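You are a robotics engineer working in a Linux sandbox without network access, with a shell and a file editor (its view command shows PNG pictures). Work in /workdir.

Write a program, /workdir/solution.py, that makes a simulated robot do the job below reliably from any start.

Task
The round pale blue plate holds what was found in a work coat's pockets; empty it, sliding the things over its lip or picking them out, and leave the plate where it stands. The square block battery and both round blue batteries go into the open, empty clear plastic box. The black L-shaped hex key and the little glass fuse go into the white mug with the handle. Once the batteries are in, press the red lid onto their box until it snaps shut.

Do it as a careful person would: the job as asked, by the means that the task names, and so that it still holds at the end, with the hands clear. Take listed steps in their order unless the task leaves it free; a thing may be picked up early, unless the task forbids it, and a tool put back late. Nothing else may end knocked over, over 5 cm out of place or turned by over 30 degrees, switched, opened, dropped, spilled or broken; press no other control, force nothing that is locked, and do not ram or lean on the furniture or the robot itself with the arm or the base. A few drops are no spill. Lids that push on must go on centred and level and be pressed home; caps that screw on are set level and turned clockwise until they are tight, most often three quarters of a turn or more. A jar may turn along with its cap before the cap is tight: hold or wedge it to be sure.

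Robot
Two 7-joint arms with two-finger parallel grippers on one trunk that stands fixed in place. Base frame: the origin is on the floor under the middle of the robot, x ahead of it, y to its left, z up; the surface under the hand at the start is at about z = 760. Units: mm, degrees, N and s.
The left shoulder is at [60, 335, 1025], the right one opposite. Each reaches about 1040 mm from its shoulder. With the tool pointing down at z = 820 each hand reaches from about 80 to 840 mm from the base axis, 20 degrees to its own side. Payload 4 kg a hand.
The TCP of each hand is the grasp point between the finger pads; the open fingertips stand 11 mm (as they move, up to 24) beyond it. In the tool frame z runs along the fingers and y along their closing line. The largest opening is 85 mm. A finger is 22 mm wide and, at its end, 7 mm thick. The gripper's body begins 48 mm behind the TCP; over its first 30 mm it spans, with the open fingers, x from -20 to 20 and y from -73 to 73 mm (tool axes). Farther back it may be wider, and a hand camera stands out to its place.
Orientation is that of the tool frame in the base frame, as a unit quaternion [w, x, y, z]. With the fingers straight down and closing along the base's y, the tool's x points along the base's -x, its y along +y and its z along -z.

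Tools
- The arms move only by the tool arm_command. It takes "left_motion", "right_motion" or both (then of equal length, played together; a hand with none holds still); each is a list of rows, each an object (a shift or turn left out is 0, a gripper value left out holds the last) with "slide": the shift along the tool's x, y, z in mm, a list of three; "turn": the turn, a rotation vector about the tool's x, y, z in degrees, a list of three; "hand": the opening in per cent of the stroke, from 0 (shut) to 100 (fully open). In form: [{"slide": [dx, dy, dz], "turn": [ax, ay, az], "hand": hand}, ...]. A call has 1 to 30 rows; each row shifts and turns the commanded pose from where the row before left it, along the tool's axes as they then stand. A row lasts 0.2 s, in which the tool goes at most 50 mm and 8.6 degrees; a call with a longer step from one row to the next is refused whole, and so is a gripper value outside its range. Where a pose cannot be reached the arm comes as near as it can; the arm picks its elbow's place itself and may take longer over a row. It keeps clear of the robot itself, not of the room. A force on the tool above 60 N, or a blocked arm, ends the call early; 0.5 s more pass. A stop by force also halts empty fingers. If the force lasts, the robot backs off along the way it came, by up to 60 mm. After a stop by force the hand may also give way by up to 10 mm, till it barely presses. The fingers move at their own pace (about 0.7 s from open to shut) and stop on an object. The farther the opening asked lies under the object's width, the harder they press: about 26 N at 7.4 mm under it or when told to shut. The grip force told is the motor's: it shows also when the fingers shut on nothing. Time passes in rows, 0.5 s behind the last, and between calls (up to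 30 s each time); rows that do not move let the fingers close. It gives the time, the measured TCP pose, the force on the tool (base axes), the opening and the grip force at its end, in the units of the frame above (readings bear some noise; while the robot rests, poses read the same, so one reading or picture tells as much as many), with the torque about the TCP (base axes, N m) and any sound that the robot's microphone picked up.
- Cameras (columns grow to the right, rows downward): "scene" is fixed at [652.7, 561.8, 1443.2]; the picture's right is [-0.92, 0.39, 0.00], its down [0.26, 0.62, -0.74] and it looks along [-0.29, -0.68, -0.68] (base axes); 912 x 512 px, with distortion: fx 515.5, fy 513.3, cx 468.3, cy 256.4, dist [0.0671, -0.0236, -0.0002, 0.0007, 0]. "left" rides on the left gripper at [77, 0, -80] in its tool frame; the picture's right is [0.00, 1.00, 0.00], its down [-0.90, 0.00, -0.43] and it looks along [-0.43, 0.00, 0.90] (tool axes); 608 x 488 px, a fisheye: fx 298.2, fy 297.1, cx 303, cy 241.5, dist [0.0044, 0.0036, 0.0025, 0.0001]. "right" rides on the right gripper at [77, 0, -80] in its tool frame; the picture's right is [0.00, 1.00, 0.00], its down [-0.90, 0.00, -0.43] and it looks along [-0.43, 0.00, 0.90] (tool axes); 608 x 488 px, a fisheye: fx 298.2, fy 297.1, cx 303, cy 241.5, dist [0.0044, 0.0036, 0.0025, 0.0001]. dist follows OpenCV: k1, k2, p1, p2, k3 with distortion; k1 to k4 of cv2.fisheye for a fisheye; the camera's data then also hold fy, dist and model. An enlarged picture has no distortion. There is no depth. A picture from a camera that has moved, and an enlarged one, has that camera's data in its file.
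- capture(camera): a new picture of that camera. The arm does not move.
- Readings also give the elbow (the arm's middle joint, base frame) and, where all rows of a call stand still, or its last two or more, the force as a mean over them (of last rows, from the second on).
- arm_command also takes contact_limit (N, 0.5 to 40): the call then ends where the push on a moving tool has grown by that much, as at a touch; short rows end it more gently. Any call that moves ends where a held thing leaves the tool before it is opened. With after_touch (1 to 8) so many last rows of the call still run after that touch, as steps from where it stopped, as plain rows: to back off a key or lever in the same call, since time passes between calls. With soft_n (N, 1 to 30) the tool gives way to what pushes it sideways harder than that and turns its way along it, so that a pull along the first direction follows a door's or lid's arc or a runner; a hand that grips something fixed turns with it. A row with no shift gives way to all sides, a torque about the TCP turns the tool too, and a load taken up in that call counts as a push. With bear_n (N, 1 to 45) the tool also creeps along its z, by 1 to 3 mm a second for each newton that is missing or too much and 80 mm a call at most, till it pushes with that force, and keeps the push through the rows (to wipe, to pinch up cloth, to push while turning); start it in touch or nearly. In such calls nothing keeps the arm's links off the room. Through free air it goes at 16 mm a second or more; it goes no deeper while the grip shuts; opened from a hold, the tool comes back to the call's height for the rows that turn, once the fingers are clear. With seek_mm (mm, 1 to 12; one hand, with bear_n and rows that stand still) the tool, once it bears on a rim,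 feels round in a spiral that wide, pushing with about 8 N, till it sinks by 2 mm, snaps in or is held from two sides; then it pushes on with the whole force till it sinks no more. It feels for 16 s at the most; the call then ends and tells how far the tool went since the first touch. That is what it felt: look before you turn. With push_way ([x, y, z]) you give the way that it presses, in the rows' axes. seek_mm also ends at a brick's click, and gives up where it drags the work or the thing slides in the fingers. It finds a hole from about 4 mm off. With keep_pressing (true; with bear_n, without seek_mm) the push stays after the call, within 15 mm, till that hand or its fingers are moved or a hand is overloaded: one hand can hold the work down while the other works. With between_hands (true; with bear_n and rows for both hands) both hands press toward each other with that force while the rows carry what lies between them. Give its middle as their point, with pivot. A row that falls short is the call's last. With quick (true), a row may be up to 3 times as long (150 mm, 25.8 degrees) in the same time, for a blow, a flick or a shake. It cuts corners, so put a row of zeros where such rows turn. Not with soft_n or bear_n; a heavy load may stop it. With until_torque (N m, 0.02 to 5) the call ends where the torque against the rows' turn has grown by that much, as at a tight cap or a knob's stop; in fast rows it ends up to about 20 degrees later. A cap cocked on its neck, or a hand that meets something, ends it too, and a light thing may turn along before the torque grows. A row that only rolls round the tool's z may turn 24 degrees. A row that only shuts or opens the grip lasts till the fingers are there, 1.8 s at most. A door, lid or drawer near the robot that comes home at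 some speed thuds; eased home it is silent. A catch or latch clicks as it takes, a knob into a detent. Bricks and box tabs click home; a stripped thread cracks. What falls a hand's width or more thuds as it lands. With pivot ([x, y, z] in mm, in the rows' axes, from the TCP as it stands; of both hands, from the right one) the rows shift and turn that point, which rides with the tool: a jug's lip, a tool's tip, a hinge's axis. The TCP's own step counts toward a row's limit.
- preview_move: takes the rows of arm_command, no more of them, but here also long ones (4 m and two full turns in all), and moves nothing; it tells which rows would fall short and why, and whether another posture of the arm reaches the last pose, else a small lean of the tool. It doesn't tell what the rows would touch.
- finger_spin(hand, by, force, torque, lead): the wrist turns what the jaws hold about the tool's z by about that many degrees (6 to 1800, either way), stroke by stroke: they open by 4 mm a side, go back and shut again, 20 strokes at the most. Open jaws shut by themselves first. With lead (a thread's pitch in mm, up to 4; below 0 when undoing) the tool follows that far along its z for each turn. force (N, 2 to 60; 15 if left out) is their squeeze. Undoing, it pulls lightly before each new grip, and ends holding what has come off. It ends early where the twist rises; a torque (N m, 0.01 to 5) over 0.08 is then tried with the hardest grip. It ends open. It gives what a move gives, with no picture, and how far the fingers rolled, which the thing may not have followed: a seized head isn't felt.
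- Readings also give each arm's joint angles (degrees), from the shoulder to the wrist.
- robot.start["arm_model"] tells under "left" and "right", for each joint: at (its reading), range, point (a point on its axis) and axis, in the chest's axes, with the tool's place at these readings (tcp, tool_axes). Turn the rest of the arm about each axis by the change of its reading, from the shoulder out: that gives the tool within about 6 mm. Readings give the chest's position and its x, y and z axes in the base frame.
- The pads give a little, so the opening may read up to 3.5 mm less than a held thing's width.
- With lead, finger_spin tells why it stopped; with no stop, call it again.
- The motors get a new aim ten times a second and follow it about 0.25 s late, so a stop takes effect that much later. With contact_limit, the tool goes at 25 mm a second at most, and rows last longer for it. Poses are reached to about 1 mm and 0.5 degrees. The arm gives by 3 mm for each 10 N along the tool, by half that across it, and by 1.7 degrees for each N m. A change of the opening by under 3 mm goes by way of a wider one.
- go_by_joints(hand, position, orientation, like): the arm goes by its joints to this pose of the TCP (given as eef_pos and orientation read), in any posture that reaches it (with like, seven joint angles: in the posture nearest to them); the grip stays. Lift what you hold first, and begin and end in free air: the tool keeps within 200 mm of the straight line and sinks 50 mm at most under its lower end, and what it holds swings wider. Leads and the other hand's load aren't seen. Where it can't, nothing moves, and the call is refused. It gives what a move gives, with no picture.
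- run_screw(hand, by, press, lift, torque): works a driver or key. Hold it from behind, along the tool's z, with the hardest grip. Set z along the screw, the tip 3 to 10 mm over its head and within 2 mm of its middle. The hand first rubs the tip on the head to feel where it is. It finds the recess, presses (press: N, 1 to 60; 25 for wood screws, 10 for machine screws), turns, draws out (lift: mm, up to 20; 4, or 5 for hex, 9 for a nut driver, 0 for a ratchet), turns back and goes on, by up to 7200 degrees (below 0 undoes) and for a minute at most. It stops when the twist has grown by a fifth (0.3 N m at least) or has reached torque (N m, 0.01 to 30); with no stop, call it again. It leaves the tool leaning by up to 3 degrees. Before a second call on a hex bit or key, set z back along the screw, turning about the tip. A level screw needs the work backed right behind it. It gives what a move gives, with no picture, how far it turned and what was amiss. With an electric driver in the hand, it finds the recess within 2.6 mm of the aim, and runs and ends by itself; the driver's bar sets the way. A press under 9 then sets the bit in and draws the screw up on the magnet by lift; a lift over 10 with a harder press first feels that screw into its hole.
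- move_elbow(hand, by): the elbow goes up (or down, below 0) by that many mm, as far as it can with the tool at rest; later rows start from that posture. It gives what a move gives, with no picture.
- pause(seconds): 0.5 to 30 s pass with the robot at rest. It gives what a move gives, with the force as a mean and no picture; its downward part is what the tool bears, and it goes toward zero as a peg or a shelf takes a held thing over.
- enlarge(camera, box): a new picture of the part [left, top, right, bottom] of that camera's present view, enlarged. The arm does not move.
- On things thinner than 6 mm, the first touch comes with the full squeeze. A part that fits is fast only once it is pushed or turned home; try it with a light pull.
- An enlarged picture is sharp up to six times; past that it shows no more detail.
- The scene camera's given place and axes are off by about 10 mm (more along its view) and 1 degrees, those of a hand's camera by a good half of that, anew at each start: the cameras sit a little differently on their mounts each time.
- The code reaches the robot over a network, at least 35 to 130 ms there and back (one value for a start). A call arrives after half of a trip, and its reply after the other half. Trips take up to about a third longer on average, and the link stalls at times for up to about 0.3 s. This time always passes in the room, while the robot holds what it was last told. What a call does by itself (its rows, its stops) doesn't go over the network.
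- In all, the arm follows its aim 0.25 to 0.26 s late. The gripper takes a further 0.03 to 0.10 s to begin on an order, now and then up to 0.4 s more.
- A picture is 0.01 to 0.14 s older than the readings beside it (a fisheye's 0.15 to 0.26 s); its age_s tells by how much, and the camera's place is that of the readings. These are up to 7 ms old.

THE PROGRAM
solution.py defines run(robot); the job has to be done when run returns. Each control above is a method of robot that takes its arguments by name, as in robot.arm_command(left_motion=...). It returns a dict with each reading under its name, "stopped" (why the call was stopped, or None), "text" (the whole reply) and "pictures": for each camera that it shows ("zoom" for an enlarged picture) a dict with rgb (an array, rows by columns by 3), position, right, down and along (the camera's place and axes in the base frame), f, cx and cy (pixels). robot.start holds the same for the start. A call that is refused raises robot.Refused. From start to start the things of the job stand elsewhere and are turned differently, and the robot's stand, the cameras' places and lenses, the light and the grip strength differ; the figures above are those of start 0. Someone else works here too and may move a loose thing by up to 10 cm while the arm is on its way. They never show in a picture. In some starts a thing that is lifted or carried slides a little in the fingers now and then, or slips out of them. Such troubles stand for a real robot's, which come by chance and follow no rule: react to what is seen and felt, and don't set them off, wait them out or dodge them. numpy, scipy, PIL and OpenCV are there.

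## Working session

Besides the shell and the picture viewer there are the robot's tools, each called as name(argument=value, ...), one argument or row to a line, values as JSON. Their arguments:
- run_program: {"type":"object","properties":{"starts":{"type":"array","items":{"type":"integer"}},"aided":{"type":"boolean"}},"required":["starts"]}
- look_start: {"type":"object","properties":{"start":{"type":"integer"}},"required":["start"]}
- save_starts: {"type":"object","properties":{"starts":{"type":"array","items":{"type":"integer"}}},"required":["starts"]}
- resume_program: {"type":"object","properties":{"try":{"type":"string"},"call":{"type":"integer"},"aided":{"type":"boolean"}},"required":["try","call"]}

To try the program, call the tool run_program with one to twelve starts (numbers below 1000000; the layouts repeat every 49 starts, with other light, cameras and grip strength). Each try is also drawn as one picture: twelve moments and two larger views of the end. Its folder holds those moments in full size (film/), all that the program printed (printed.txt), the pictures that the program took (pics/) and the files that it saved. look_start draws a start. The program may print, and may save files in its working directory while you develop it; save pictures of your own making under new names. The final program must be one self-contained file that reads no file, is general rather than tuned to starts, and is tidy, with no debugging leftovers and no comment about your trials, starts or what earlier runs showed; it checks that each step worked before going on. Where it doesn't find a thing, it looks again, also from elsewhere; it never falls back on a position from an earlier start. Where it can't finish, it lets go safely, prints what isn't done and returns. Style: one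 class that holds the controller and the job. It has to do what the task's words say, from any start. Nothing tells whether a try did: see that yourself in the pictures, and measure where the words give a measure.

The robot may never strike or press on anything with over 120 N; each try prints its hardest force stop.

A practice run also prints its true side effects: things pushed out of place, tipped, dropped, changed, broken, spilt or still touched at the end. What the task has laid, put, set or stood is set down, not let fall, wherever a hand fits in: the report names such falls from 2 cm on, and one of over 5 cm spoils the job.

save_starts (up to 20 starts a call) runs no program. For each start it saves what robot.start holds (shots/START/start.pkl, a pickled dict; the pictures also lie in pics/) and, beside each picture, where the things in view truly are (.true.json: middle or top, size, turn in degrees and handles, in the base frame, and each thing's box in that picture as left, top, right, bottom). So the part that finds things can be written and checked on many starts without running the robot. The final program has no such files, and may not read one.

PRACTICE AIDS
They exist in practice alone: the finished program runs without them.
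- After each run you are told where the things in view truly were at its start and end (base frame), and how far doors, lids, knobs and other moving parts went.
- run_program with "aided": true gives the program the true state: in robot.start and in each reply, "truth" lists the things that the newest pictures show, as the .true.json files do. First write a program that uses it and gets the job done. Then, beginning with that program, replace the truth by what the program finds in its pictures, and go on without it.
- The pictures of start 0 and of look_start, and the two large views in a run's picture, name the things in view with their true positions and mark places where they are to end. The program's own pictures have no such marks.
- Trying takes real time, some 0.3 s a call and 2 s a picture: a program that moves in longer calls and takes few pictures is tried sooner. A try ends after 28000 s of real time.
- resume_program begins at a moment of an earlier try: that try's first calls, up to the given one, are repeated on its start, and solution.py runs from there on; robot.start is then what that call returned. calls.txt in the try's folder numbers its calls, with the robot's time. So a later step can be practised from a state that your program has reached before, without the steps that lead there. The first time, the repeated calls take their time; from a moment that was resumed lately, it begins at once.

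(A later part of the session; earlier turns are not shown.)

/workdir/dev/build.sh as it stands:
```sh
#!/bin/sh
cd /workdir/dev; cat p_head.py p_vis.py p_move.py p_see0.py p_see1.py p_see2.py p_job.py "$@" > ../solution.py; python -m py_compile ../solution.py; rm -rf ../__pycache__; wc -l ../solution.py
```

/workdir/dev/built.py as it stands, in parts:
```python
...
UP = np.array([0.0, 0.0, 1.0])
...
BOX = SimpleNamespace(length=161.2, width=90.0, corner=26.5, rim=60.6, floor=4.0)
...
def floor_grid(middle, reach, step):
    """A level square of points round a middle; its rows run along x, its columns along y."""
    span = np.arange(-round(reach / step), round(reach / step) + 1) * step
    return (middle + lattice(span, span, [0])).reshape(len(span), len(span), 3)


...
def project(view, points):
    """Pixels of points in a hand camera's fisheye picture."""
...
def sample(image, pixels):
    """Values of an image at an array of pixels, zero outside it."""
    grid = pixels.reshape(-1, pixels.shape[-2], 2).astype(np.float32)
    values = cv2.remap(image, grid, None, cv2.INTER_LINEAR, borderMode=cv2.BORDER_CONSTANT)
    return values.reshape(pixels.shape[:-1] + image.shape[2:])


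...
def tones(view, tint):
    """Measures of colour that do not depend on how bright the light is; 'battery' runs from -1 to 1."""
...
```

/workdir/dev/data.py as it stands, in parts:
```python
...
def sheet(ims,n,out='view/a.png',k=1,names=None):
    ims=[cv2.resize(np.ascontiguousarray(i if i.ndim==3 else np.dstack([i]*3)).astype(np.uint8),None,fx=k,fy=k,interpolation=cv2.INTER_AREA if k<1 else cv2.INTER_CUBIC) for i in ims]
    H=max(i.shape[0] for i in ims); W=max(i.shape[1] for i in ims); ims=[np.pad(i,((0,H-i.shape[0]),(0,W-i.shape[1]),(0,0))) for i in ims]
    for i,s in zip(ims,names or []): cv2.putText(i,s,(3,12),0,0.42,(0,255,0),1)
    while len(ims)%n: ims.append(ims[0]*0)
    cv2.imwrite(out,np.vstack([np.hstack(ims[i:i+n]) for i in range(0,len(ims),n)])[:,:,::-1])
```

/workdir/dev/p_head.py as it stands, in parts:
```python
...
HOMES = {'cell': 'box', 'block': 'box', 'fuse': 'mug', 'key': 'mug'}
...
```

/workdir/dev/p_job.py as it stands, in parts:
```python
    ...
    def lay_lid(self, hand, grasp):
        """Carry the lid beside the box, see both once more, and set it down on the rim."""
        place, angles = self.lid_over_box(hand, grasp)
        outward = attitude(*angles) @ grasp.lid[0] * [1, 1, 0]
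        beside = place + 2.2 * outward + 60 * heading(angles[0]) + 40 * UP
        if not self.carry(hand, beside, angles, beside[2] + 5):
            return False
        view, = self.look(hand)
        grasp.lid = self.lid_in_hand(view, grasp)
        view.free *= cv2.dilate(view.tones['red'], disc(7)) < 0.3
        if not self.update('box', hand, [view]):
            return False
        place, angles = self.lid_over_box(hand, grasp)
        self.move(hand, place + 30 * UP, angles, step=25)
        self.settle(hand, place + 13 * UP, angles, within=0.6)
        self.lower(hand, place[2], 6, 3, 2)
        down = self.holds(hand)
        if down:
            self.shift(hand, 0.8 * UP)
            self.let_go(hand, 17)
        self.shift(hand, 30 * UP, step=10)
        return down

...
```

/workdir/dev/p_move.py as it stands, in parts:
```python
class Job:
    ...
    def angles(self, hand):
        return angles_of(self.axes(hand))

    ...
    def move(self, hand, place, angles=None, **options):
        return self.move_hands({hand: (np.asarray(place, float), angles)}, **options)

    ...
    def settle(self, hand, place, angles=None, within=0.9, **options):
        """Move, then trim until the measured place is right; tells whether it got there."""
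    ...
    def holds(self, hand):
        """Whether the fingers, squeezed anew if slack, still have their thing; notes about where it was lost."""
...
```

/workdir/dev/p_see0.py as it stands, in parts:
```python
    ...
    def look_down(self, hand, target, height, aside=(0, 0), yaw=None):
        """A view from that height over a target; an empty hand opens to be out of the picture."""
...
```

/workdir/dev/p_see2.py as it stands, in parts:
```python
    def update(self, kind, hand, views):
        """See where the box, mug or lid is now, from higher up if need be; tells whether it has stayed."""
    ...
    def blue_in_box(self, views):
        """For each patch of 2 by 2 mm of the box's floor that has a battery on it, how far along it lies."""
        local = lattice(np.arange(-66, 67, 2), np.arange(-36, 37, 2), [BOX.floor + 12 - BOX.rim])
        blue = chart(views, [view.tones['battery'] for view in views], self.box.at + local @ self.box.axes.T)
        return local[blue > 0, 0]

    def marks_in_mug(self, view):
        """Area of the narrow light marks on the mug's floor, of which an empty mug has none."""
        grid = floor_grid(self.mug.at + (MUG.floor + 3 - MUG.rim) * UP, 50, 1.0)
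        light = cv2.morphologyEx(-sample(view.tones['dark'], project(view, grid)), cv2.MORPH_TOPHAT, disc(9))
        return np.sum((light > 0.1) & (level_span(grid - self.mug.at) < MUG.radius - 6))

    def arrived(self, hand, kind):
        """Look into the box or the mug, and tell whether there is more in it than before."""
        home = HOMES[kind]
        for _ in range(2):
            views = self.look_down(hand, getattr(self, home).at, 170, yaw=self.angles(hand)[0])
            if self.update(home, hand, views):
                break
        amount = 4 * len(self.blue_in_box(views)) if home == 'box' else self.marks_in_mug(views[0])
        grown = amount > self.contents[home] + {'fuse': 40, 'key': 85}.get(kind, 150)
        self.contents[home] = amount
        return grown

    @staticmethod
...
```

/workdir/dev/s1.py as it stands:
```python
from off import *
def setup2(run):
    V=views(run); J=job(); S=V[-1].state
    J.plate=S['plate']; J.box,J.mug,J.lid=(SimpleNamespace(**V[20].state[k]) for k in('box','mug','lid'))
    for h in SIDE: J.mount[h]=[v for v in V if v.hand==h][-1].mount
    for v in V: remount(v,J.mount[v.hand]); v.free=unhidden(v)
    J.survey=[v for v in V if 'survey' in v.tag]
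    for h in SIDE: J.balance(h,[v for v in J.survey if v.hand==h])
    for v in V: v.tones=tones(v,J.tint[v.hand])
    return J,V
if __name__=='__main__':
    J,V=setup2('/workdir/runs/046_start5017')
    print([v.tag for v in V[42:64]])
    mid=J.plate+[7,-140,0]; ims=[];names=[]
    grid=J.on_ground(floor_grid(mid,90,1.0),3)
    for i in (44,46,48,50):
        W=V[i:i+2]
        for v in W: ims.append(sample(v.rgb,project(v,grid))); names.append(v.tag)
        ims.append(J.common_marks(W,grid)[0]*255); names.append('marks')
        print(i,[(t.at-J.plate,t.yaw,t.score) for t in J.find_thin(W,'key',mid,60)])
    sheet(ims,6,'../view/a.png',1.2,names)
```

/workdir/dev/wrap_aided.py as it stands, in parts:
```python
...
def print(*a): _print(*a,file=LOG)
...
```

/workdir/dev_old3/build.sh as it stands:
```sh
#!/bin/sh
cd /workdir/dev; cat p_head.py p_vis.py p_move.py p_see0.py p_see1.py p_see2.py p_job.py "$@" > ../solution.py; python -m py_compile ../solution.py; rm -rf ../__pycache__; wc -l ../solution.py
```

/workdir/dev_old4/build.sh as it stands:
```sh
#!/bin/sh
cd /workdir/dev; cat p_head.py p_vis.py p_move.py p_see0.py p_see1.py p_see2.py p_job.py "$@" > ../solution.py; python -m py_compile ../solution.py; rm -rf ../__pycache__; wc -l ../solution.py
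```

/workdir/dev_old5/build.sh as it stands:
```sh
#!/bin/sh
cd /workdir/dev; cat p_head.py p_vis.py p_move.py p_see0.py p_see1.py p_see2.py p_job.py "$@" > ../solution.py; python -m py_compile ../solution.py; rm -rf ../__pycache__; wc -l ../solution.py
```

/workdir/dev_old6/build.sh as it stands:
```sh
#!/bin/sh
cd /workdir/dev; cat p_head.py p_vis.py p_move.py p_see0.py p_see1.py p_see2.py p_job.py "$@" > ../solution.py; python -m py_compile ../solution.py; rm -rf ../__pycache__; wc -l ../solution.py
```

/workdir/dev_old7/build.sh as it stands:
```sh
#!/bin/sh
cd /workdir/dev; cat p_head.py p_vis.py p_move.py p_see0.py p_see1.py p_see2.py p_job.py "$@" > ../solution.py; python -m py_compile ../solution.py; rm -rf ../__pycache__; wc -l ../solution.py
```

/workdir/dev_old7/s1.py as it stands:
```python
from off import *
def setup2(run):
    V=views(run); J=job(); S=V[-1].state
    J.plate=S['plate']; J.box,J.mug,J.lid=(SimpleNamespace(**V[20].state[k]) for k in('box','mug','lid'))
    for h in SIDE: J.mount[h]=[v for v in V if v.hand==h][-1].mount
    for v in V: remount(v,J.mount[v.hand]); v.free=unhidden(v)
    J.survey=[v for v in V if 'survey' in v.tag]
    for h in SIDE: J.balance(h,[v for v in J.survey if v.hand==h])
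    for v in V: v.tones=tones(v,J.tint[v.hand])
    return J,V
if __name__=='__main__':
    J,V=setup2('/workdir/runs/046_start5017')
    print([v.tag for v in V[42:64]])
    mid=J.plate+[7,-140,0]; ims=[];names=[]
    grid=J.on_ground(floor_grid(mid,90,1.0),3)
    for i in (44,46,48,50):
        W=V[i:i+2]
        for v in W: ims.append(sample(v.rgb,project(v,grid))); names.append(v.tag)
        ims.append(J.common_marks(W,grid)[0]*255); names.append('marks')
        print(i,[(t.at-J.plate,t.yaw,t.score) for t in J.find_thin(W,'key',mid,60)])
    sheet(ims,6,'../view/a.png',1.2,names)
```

```bash
cd /workdir; dev/build.sh; grep '^!' runs/050_*/log.txt | sed 's/runs.050_start//; s/.log.txt//' | cut -c1-190; echo; grep '^[#!]' runs/050_start6043/log.txt | cut -c1-170 | sed -n 1,34p
```

```text
1341 ../solution.py
6043:! arrived block False {'box': 1036, 'mug': 0.0}
6043:! locate block 31 8
6051:! lost lid [398.3 295.6 859. ] 0.1 ['lay_lid', 'f']
6051:! lay_lid False
6051:! update 44_look_for_lid_l lid False [578.5 303.  788. ] 88.2 tilt 5.0 share 0.88 moved 135.4 
6051:! on its back True 0
6051:! tab grasp [242.9 402.8  43.6] [179.8 -38.   -3.2] [220.8   1.9  46.8] [179.5  76. ] cost 28.1 None
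6051:! REFUSED go_by_joints it found no way there; nothing moved
6051:! REFUSED go_by_joints it found no way there; nothing moved
6051:! lost lid [565.3 -16.9 965.1] 0.1 ['carry', 'turn_lid_over']
6051:! update 47_look_for_lid_l lid False [801.7  88.5 786.5] 157.8 tilt 0.7 share 0.61 moved 231.2 
6051:! pick_lid False
6051:! update 51_pick_lid_l lid False [821.2  80.  787. ] 157.7 tilt 0.3 share 1.00 moved 21.2 
6051:! pick_lid False
6056:! lost key [521.5 -34.4 914.5] 0.2 ['carry', 'regrip_key']
6056:! regrip_key False
6056:! put_key_in_mug False
6056:! arrived key False {'box': 1440, 'mug': np.int64(180)}
6056:! lost key [ 481.4 -379.9  980.9] 0.0 ['carry', 'aim_at_mug']
6056:! put_key_in_mug False
6056:! arrived key False {'box': 1440, 'mug': np.int64(188)}
6056:! locate key 44 4 [  33.2 -252.6    2.5] (95.0, 36.0, 5.0) 348 score 0.65 slope 0 cost 13.2 clash -0.0 pitch -20 
6056:! put_key_in_mug False
6056:! arrived key False {'box': 1440, 'mug': np.int64(171)}
6059:! lost lid [517.5 -98.5 915.2] 0.0 ['carry', 'lay_lid']
6059:! lay_lid False
6059:! update 43_look_for_lid_l lid False [ 559.3 -112.1  787.5] 88.4 tilt 0.4 share 0.99 moved 44.4 

# site box 0 [347.4 -16.1 760. ] [454.2 295.3 826.4] 171 0.96
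# site mug 0 [347.4 -16.1 760. ] [ 317.2 -333.8  855.1] 0 0.91
# site lid 0 [347.4 -16.1 760. ] [ 559.8 -100.5  786.3] 89 0.95
# locate cell 16 2 [-18.9  26.2  11.3] (50.0, 14.0, 14.0) 85 score 534.46 slope  cost 0.1 clash -0.0 pitch 0 
# again 18_pick_l [-0.4  1.7  0. ] 0.4 score 493.02 
# pick True
# update 19_put_in_box_l box True [455.1 296.4 825.9] 171.2 tilt 0.0 share 1.00 moved 1.4 
# put_in_box True
# update 20_arrived_l box True [455.  296.6 825.9] 171.1 tilt 0.0 share 0.98 moved 0.2 
# arrived cell True {'box': 480, 'mug': 0.0}
# locate cell 21 2 [-49.4 -14.3  11.3] (50.0, 14.0, 14.0) 91 score 573.68 slope  cost 2.5 clash -0.0 pitch 0 
# again 23_pick_l [-0.8  2.6  0. ] 0.7 score 521.98 
# pick True
# update 24_put_in_box_l box True [455.1 296.2 825.9] 171.2 tilt 0.0 share 0.96 moved 0.4 
# put_in_box True
# update 25_arrived_l box True [454.8 296.2 825.7] 171.2 tilt 0.0 share 0.98 moved 0.3 
# arrived cell True {'box': 1008, 'mug': 0.0}
# locate block 26 2 [ 30.7 -35.5  28.3] (26, 18, 48) 90 score 668.73 slope  cost 0.1 clash -0.0 pitch 0 
# again 28_pick_l [0.8 0.6 0. ] -4.2 score 799.54 
# pick True
# update 29_put_in_box_l box True [454.9 296.3 826. ] 171.2 tilt 0.0 share 0.97 moved 0.1 
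# put_in_box True
# update 30_arrived_l box True [455.  296.5 825.8] 171.2 tilt 0.0 share 0.98 moved 0.3 
! arrived block False {'box': 1036, 'mug': 0.0}
! locate block 31 8
# locate fuse 39 2 [42.4 36.   7.4] (32.0, 6.3, 6.3) 89 score 0.67 slope None cost 0.2 clash -0.0 pitch 20 
# again 41_pick_r [ 0.2 -2.   0. ] 0.3 score 0.75 
# pick True
# update 42_aim_at_mug_r mug True [ 317.4 -334.   855.5] -0.0 tilt 0.0 share 0.98 moved 0.3 
# put_fuse_in_mug True
# update 43_arrived_r mug True [ 317.5 -334.1  855.7] 0.0 tilt 0.0 share 0.99 moved 0.1 
# arrived fuse True {'box': 1036, 'mug': np.int64(211)}
# locate key 44 2 [  2.  -17.5   6.8] (95.0, 36.0, 5.0) -1 score 0.71 slope None cost 0.3 clash -0.0 pitch 20 
# again 46_pick_r [-2.  -0.3  0. ] 0.0 score 0.69 
```

View /workdir/runs/050_start6043/film.png

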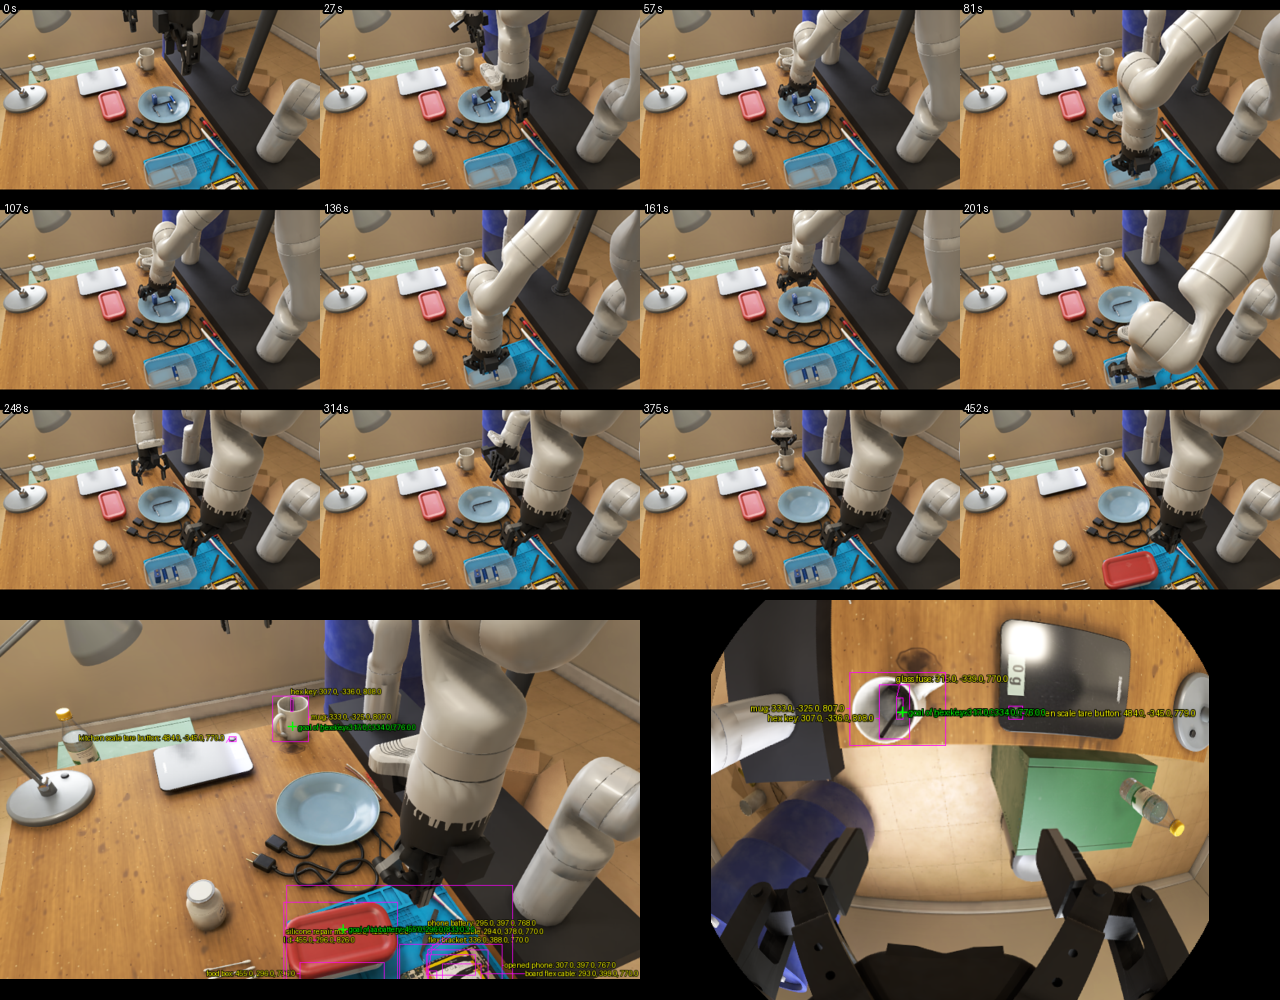

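```bash
cd /workdir/dev; cat > s5.py <<'E'
from s1 import *
J,V=setup2('/workdir/runs/050_start6043')
ims=[];names=[]
for i in (25,29,30):
    v=V[i]; grid=floor_grid(J.box.at+(16-BOX.rim)*UP,100,0.5)
    ims+= [sample(v.rgb,project(v,grid))]; names+=[v.tag]
ims+=[127+127*sample(v.tones['battery'],project(v,grid))]; names+=['battery']
J,V=setup2('/workdir/runs/050_start6051')
for i in (42,43,44,45,46,47,49,51):
    ims.append(cv2.resize(V[i].rgb,(401,322),interpolation=cv2.INTER_AREA)); names.append(V[i].tag)
sheet(ims,4,'../view/a.png',0.95,names)
E
python s5.py; sed -n '/pick_lid True/,/tab grasp/p' ../runs/050_start6051/log.txt | cut -c1-150 | head -30
```

```text
# pick_lid True
  382.8 l carry<lay_lid              [519.2 -96.8 915.8] [90 20 -1] w 12.1 g 37.9 Fz -1.2 
  386.3 l swing<carry                [491.2 348.3 915. ] [90 20  0] w 12.1 g 37.4 Fz -1.1 
  387.1 l carry<lay_lid              [490.6 347.7 905.3] [90 20  0] w 12.1 g 37.2 Fz -0.6 
# lid in hand [ 1.3 -0.3 -0.5] [-0.  -5.9  0.1] None None
# update 43_lay_lid_l box True [441.2 290.6 827. ] 90.0 tilt 0.0 share 0.99 moved 0.9 
  390.6 l lay_lid<f                  [412.8 303.3 895.8] [90 25  0] w 0.1 g 32.1 Fz 0.3 the held thing left the tool; the commanded p
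  391.4 l settle<lay_lid             [398.5 294.9 879.4] [90 25  0] w 0.1 g 32.1 Fz -0.3 
  392.2 l settle<lay_lid             [399.3 295.3 878.4] [90 25  0] w 0.1 g 31.6 Fz -0.1 
  393.1 l settle<lay_lid             [398.2 296.  877.7] [90 25  0] w 0.1 g 32.6 Fz 1.1 
  393.9 l settle<lay_lid             [398.3 296.1 877.8] [90 25  0] w 0.1 g 32.2 Fz -0.4 
  396.5 l lower<lay_lid              [398.3 295.6 859. ] [90 26  0] w 0.1 g 31.9 Fz 0.2 
! lost lid [398.3 295.6 859. ] 0.1 ['lay_lid', 'f']
  397.8 l lay_lid<f                  [398.6 295.2 889.4] [90 25  0] w 0.1 g 31.9 Fz 0.7 
! lay_lid False
  398.6 l look_down<look_twice       [398.8 294.3 915.5] [90 25  0] w 0.1 g 31.4 Fz -0.2 
  400.2 l grip<look_down             [398.4 294.6 915.2] [90 26  0] w 85.3 g 0.1 Fz 0.2 
  401.7 l swing<look_down            [444.6 417.2 915.2] [90 20  0] w 85.3 g 0.0 Fz -0.4 
  402.5 l look_down<look_twice       [444.7 415.9 910.7] [90 20  0] w 85.3 g 0.0 Fz 0.4 
  405.2 l swing<look_down            [489.3 341.8 914.9] [90 20  0] w 85.3 g 0.0 Fz -0.1 
  406.0 l look_down<look_twice       [490.1 341.5 910.6] [90 20  0] w 85.3 g 0.0 Fz -0.8 
! update 44_look_for_lid_l lid False [578.5 303.  788. ] 88.2 tilt 5.0 share 0.88 moved 135.4 
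  409.1 l grip<pick_lid              [490.1 341.6 910.7] [90 20  0] w 29.5 g 0.0 Fz 0.0 
  410.6 l swing<pick_lid             [542.9 326.8 915. ] [90 17  4] w 29.5 g 0.0 Fz -0.3 
  411.6 l pick_lid<f                 [543.2 326.7 884.9] [90 17  4] w 29.5 g 0.0 Fz 0.3 
# update 46_pick_lid_l lid True [577.4 302.6 784.3] 87.8 tilt 4.7 share 0.93 moved 1.2 
! on its back True 0
! tab grasp [242.9 402.8  43.6] [179.8 -38.   -3.2] [220.8   1.9  46.8] [179.5  76. ] cost 28.1 None
# pick_lid True
  497.4 l carry<lay_lid              [804.1  39.6 915.4] [158  20  -1] w 11.7 g 38.0 Fz -1.0 
```

View /workdir/view/a.png

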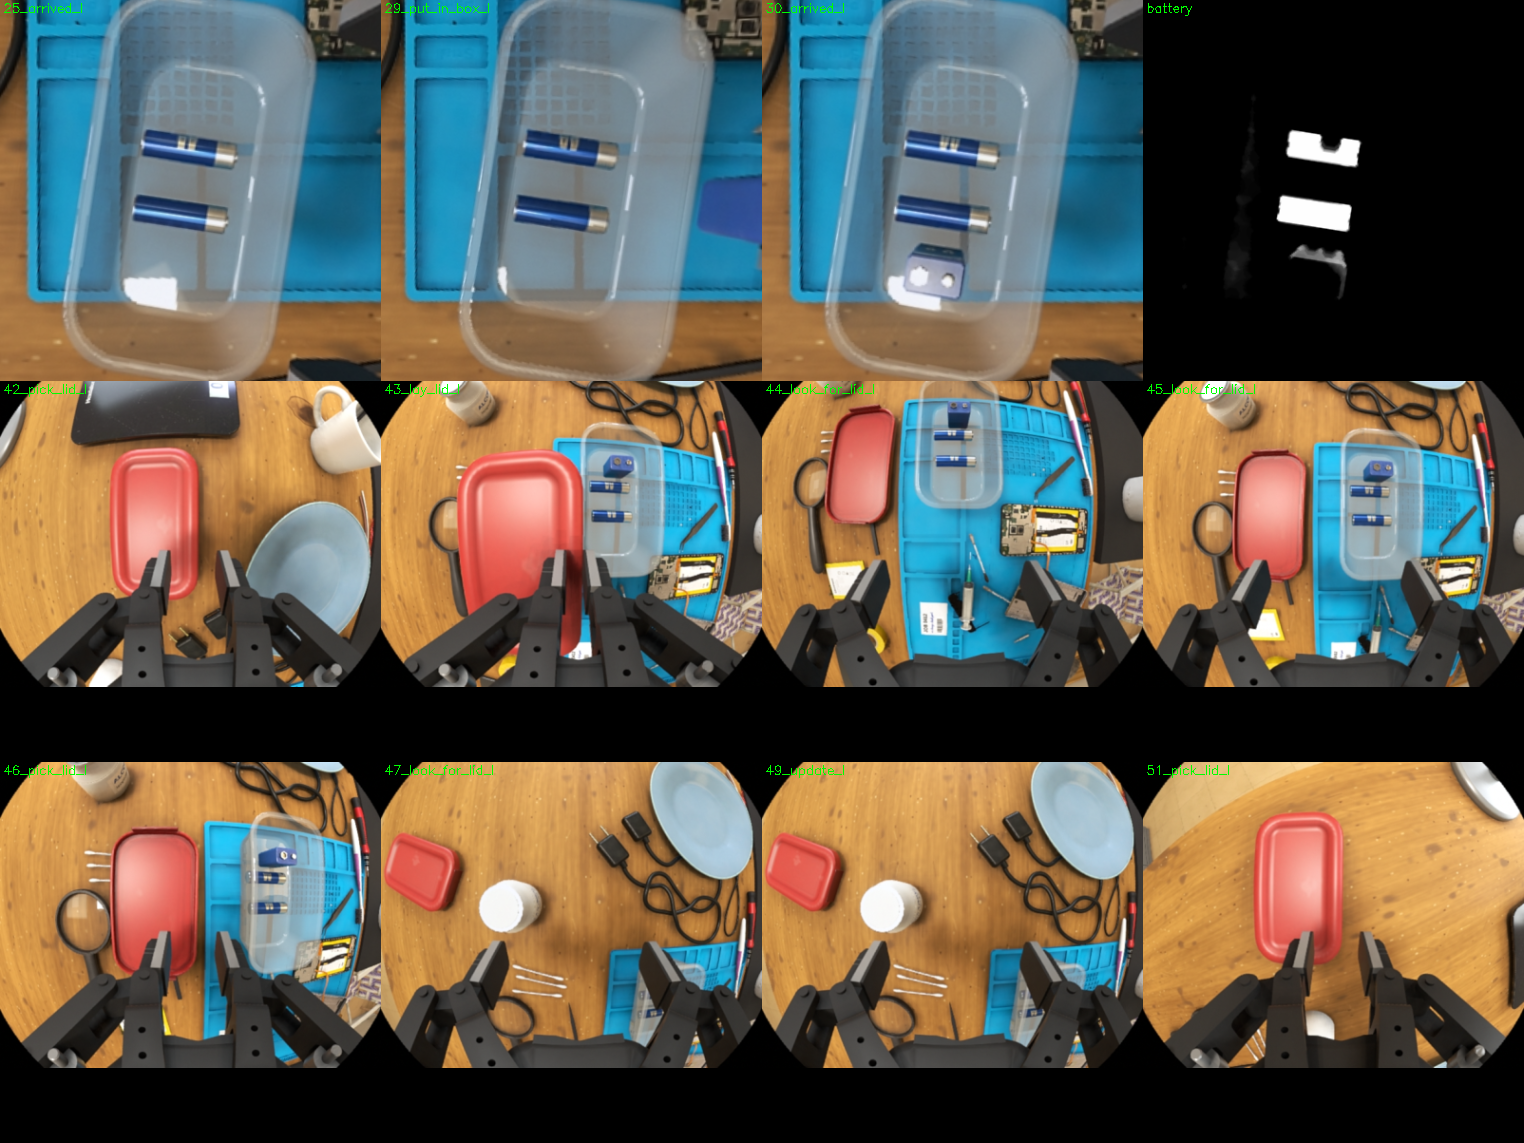

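```bash
cd /workdir/dev; python - <<'E'
def sub(a,b):
    F=[f for f in('p_head.py','p_vis.py','p_move.py','p_see0.py','p_see1.py','p_see2.py','p_job.py') if a in open(f).read()]
    assert len(F)==1,(a,F); s=open(F[0]).read(); assert s.count(a)==1; open(F[0],'w').write(s.replace(a,b))
sub('''        """Look into the box or the mug, and tell whether there is more in it than before."""
        home = HOMES[kind]
        for _ in range(2):
            views = self.look_down(hand, getattr(self, home).at, 170, yaw=self.angles(hand)[0])
            if self.update(home, hand, views):
                break
        amount = 4 * len(self.blue_in_box(views)) if home == 'box' else self.marks_in_mug(views[0])
        grown = amount > self.contents[home] + {'fuse': 40, 'key': 85}.get(kind, 150)
        self.contents[home] = amount
        return grown
''','''        """Whether the box or the mug holds more than before; a second look into the box avoids the glare."""
        home = HOMES[kind]
        enough = self.contents[home] + {'fuse': 40, 'key': 85}.get(kind, 150)
        for aside in (0, 60 if home == 'box' else 0):
            views = self.look_down(hand, getattr(self, home).at, 170, (0, aside), self.angles(hand)[0])
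            stayed = self.update(home, hand, views)
            self.contents[home] = 4 * len(self.blue_in_box(views)) if home == 'box' else self.marks_in_mug(views[0])
            if stayed and self.contents[home] > enough:
                break
        return self.contents[home] > enough
''')
sub('''        self.move(hand, place + 30 * UP, angles, step=25)
        self.settle(hand, place + 13 * UP''','''        if self.move(hand, place + 30 * UP, angles, step=25) or not self.holds(hand):
            return False
        self.settle(hand, place + 13 * UP''')
E
cat > s6.py <<'E'
from s1 import *
# blue area in the box: straight-down check views against the oblique views taken just before the next set-down
for run in sorted(glob.glob('/workdir/runs/050*')+glob.glob('/workdir/runs/046*')):
    J,V=setup2(run); out=[]
    for v in V:
        if 'arrived_l' in v.tag or 'put_in_box' in v.tag or 'lay_lid' in v.tag:
            out.append('%s%d'%(v.tag[3],4*len(J.blue_in_box([v]))))
    print(run[-4:],*out,flush=True)
E
python s6.py; grep -n "def look_down" -A 10 p_see0.py | head -12
```

```text
5013 p0 a372 p380 a856 p848 a1536 l1640
5015 p0 a432 p444 a752 p768 a1376 l1768
5016 p0 a456 p484 a924 p968 a1528 l1744
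5017 p0 a452 p456 a944 a924 p960 a1852 l2196
5019 p0 a468 p472 a916 p936 a1516 l1652
5020 p0 a444 p452 a900 p956 a1700 l1864
5022 p0 a400 p436 a872 p876 a1476 l1692
5024 p0 a444 p444 a916 p948 a1428 l1728
5025 p0 a448 p452 a868 p880 a1680 l1860
5026 p0 a444 p444 a892 p924 a1524 l1772
5028 p0 a448 p464 a916 p948 a1640 l1860
5029 p0 a448 p444 a880 p932 a1504 l1740
6031 p0 a440 p448 a924 p952 a1684 l1756
6035 p0 a428 p424 a744 p812 a1324 l1752
6037 p0 a508 p512 a1040 p1048 a1596 l1660
6039 p0 a488 p484 a804 p900 a1476 l1720
6043 p0 a428 p492 a968 p992 a1076 l1508
6044 p0 a440 p460 a856 p928 a1632 l1688
6050 p0 a444 p444 a888 p992 a1572 l1712
6051 p0 a444 p448 a824 p844 a1536 l1880 l1964
6052 p0 a492 p480 a976 p928 a1668 l1844
6056 p0 a416 p428 a740 p756 a1420 l1656
6059 p0 a476 p480 a1008 p992 a1764 l1820
6062 p0 a472 p476 a920 p932 a1640 l1784
24:    def look_down(self, hand, target, height, aside=(0, 0), yaw=None):
25-        """A view from that height over a target; an empty hand opens to be out of the picture."""
26-        eye = target + height * UP + [aside[0], SIDE[hand] * aside[1], 0]
27-        yaws = [SIDE[hand] * turn for turn in (90, 135, 45, 180, 0)]
28-        leans = product(yaws if yaw is None else [yaw] + yaws, (20, 5, 35))
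29-        place, angles = min(((eye - attitude(*lean) @ CAMERA, lean) for lean in leans),
30-                            key=lambda pose: strain(hand, *pose))
31-        self.travel(hand, place, angles, opening=None if self.holds(hand) else STROKE)
32-        return self.look(hand)
33-
34-    def look_twice(self, hand, target, height):
```

```bash
cd /workdir/dev; sed -i "s/{'fuse': 40, 'key': 85}.get(kind, 150)/{'fuse': 40, 'key': 85}.get(kind, 200)/" p_see*.py; ./build.sh wrap_log.py; python -c "print([144*49+k for k in (0,1,3,5,6,7,9,11,14,18,20)])"
```

```text
1418 ../solution.py
[7056, 7057, 7059, 7061, 7062, 7063, 7065, 7067, 7070, 7074, 7076]
```

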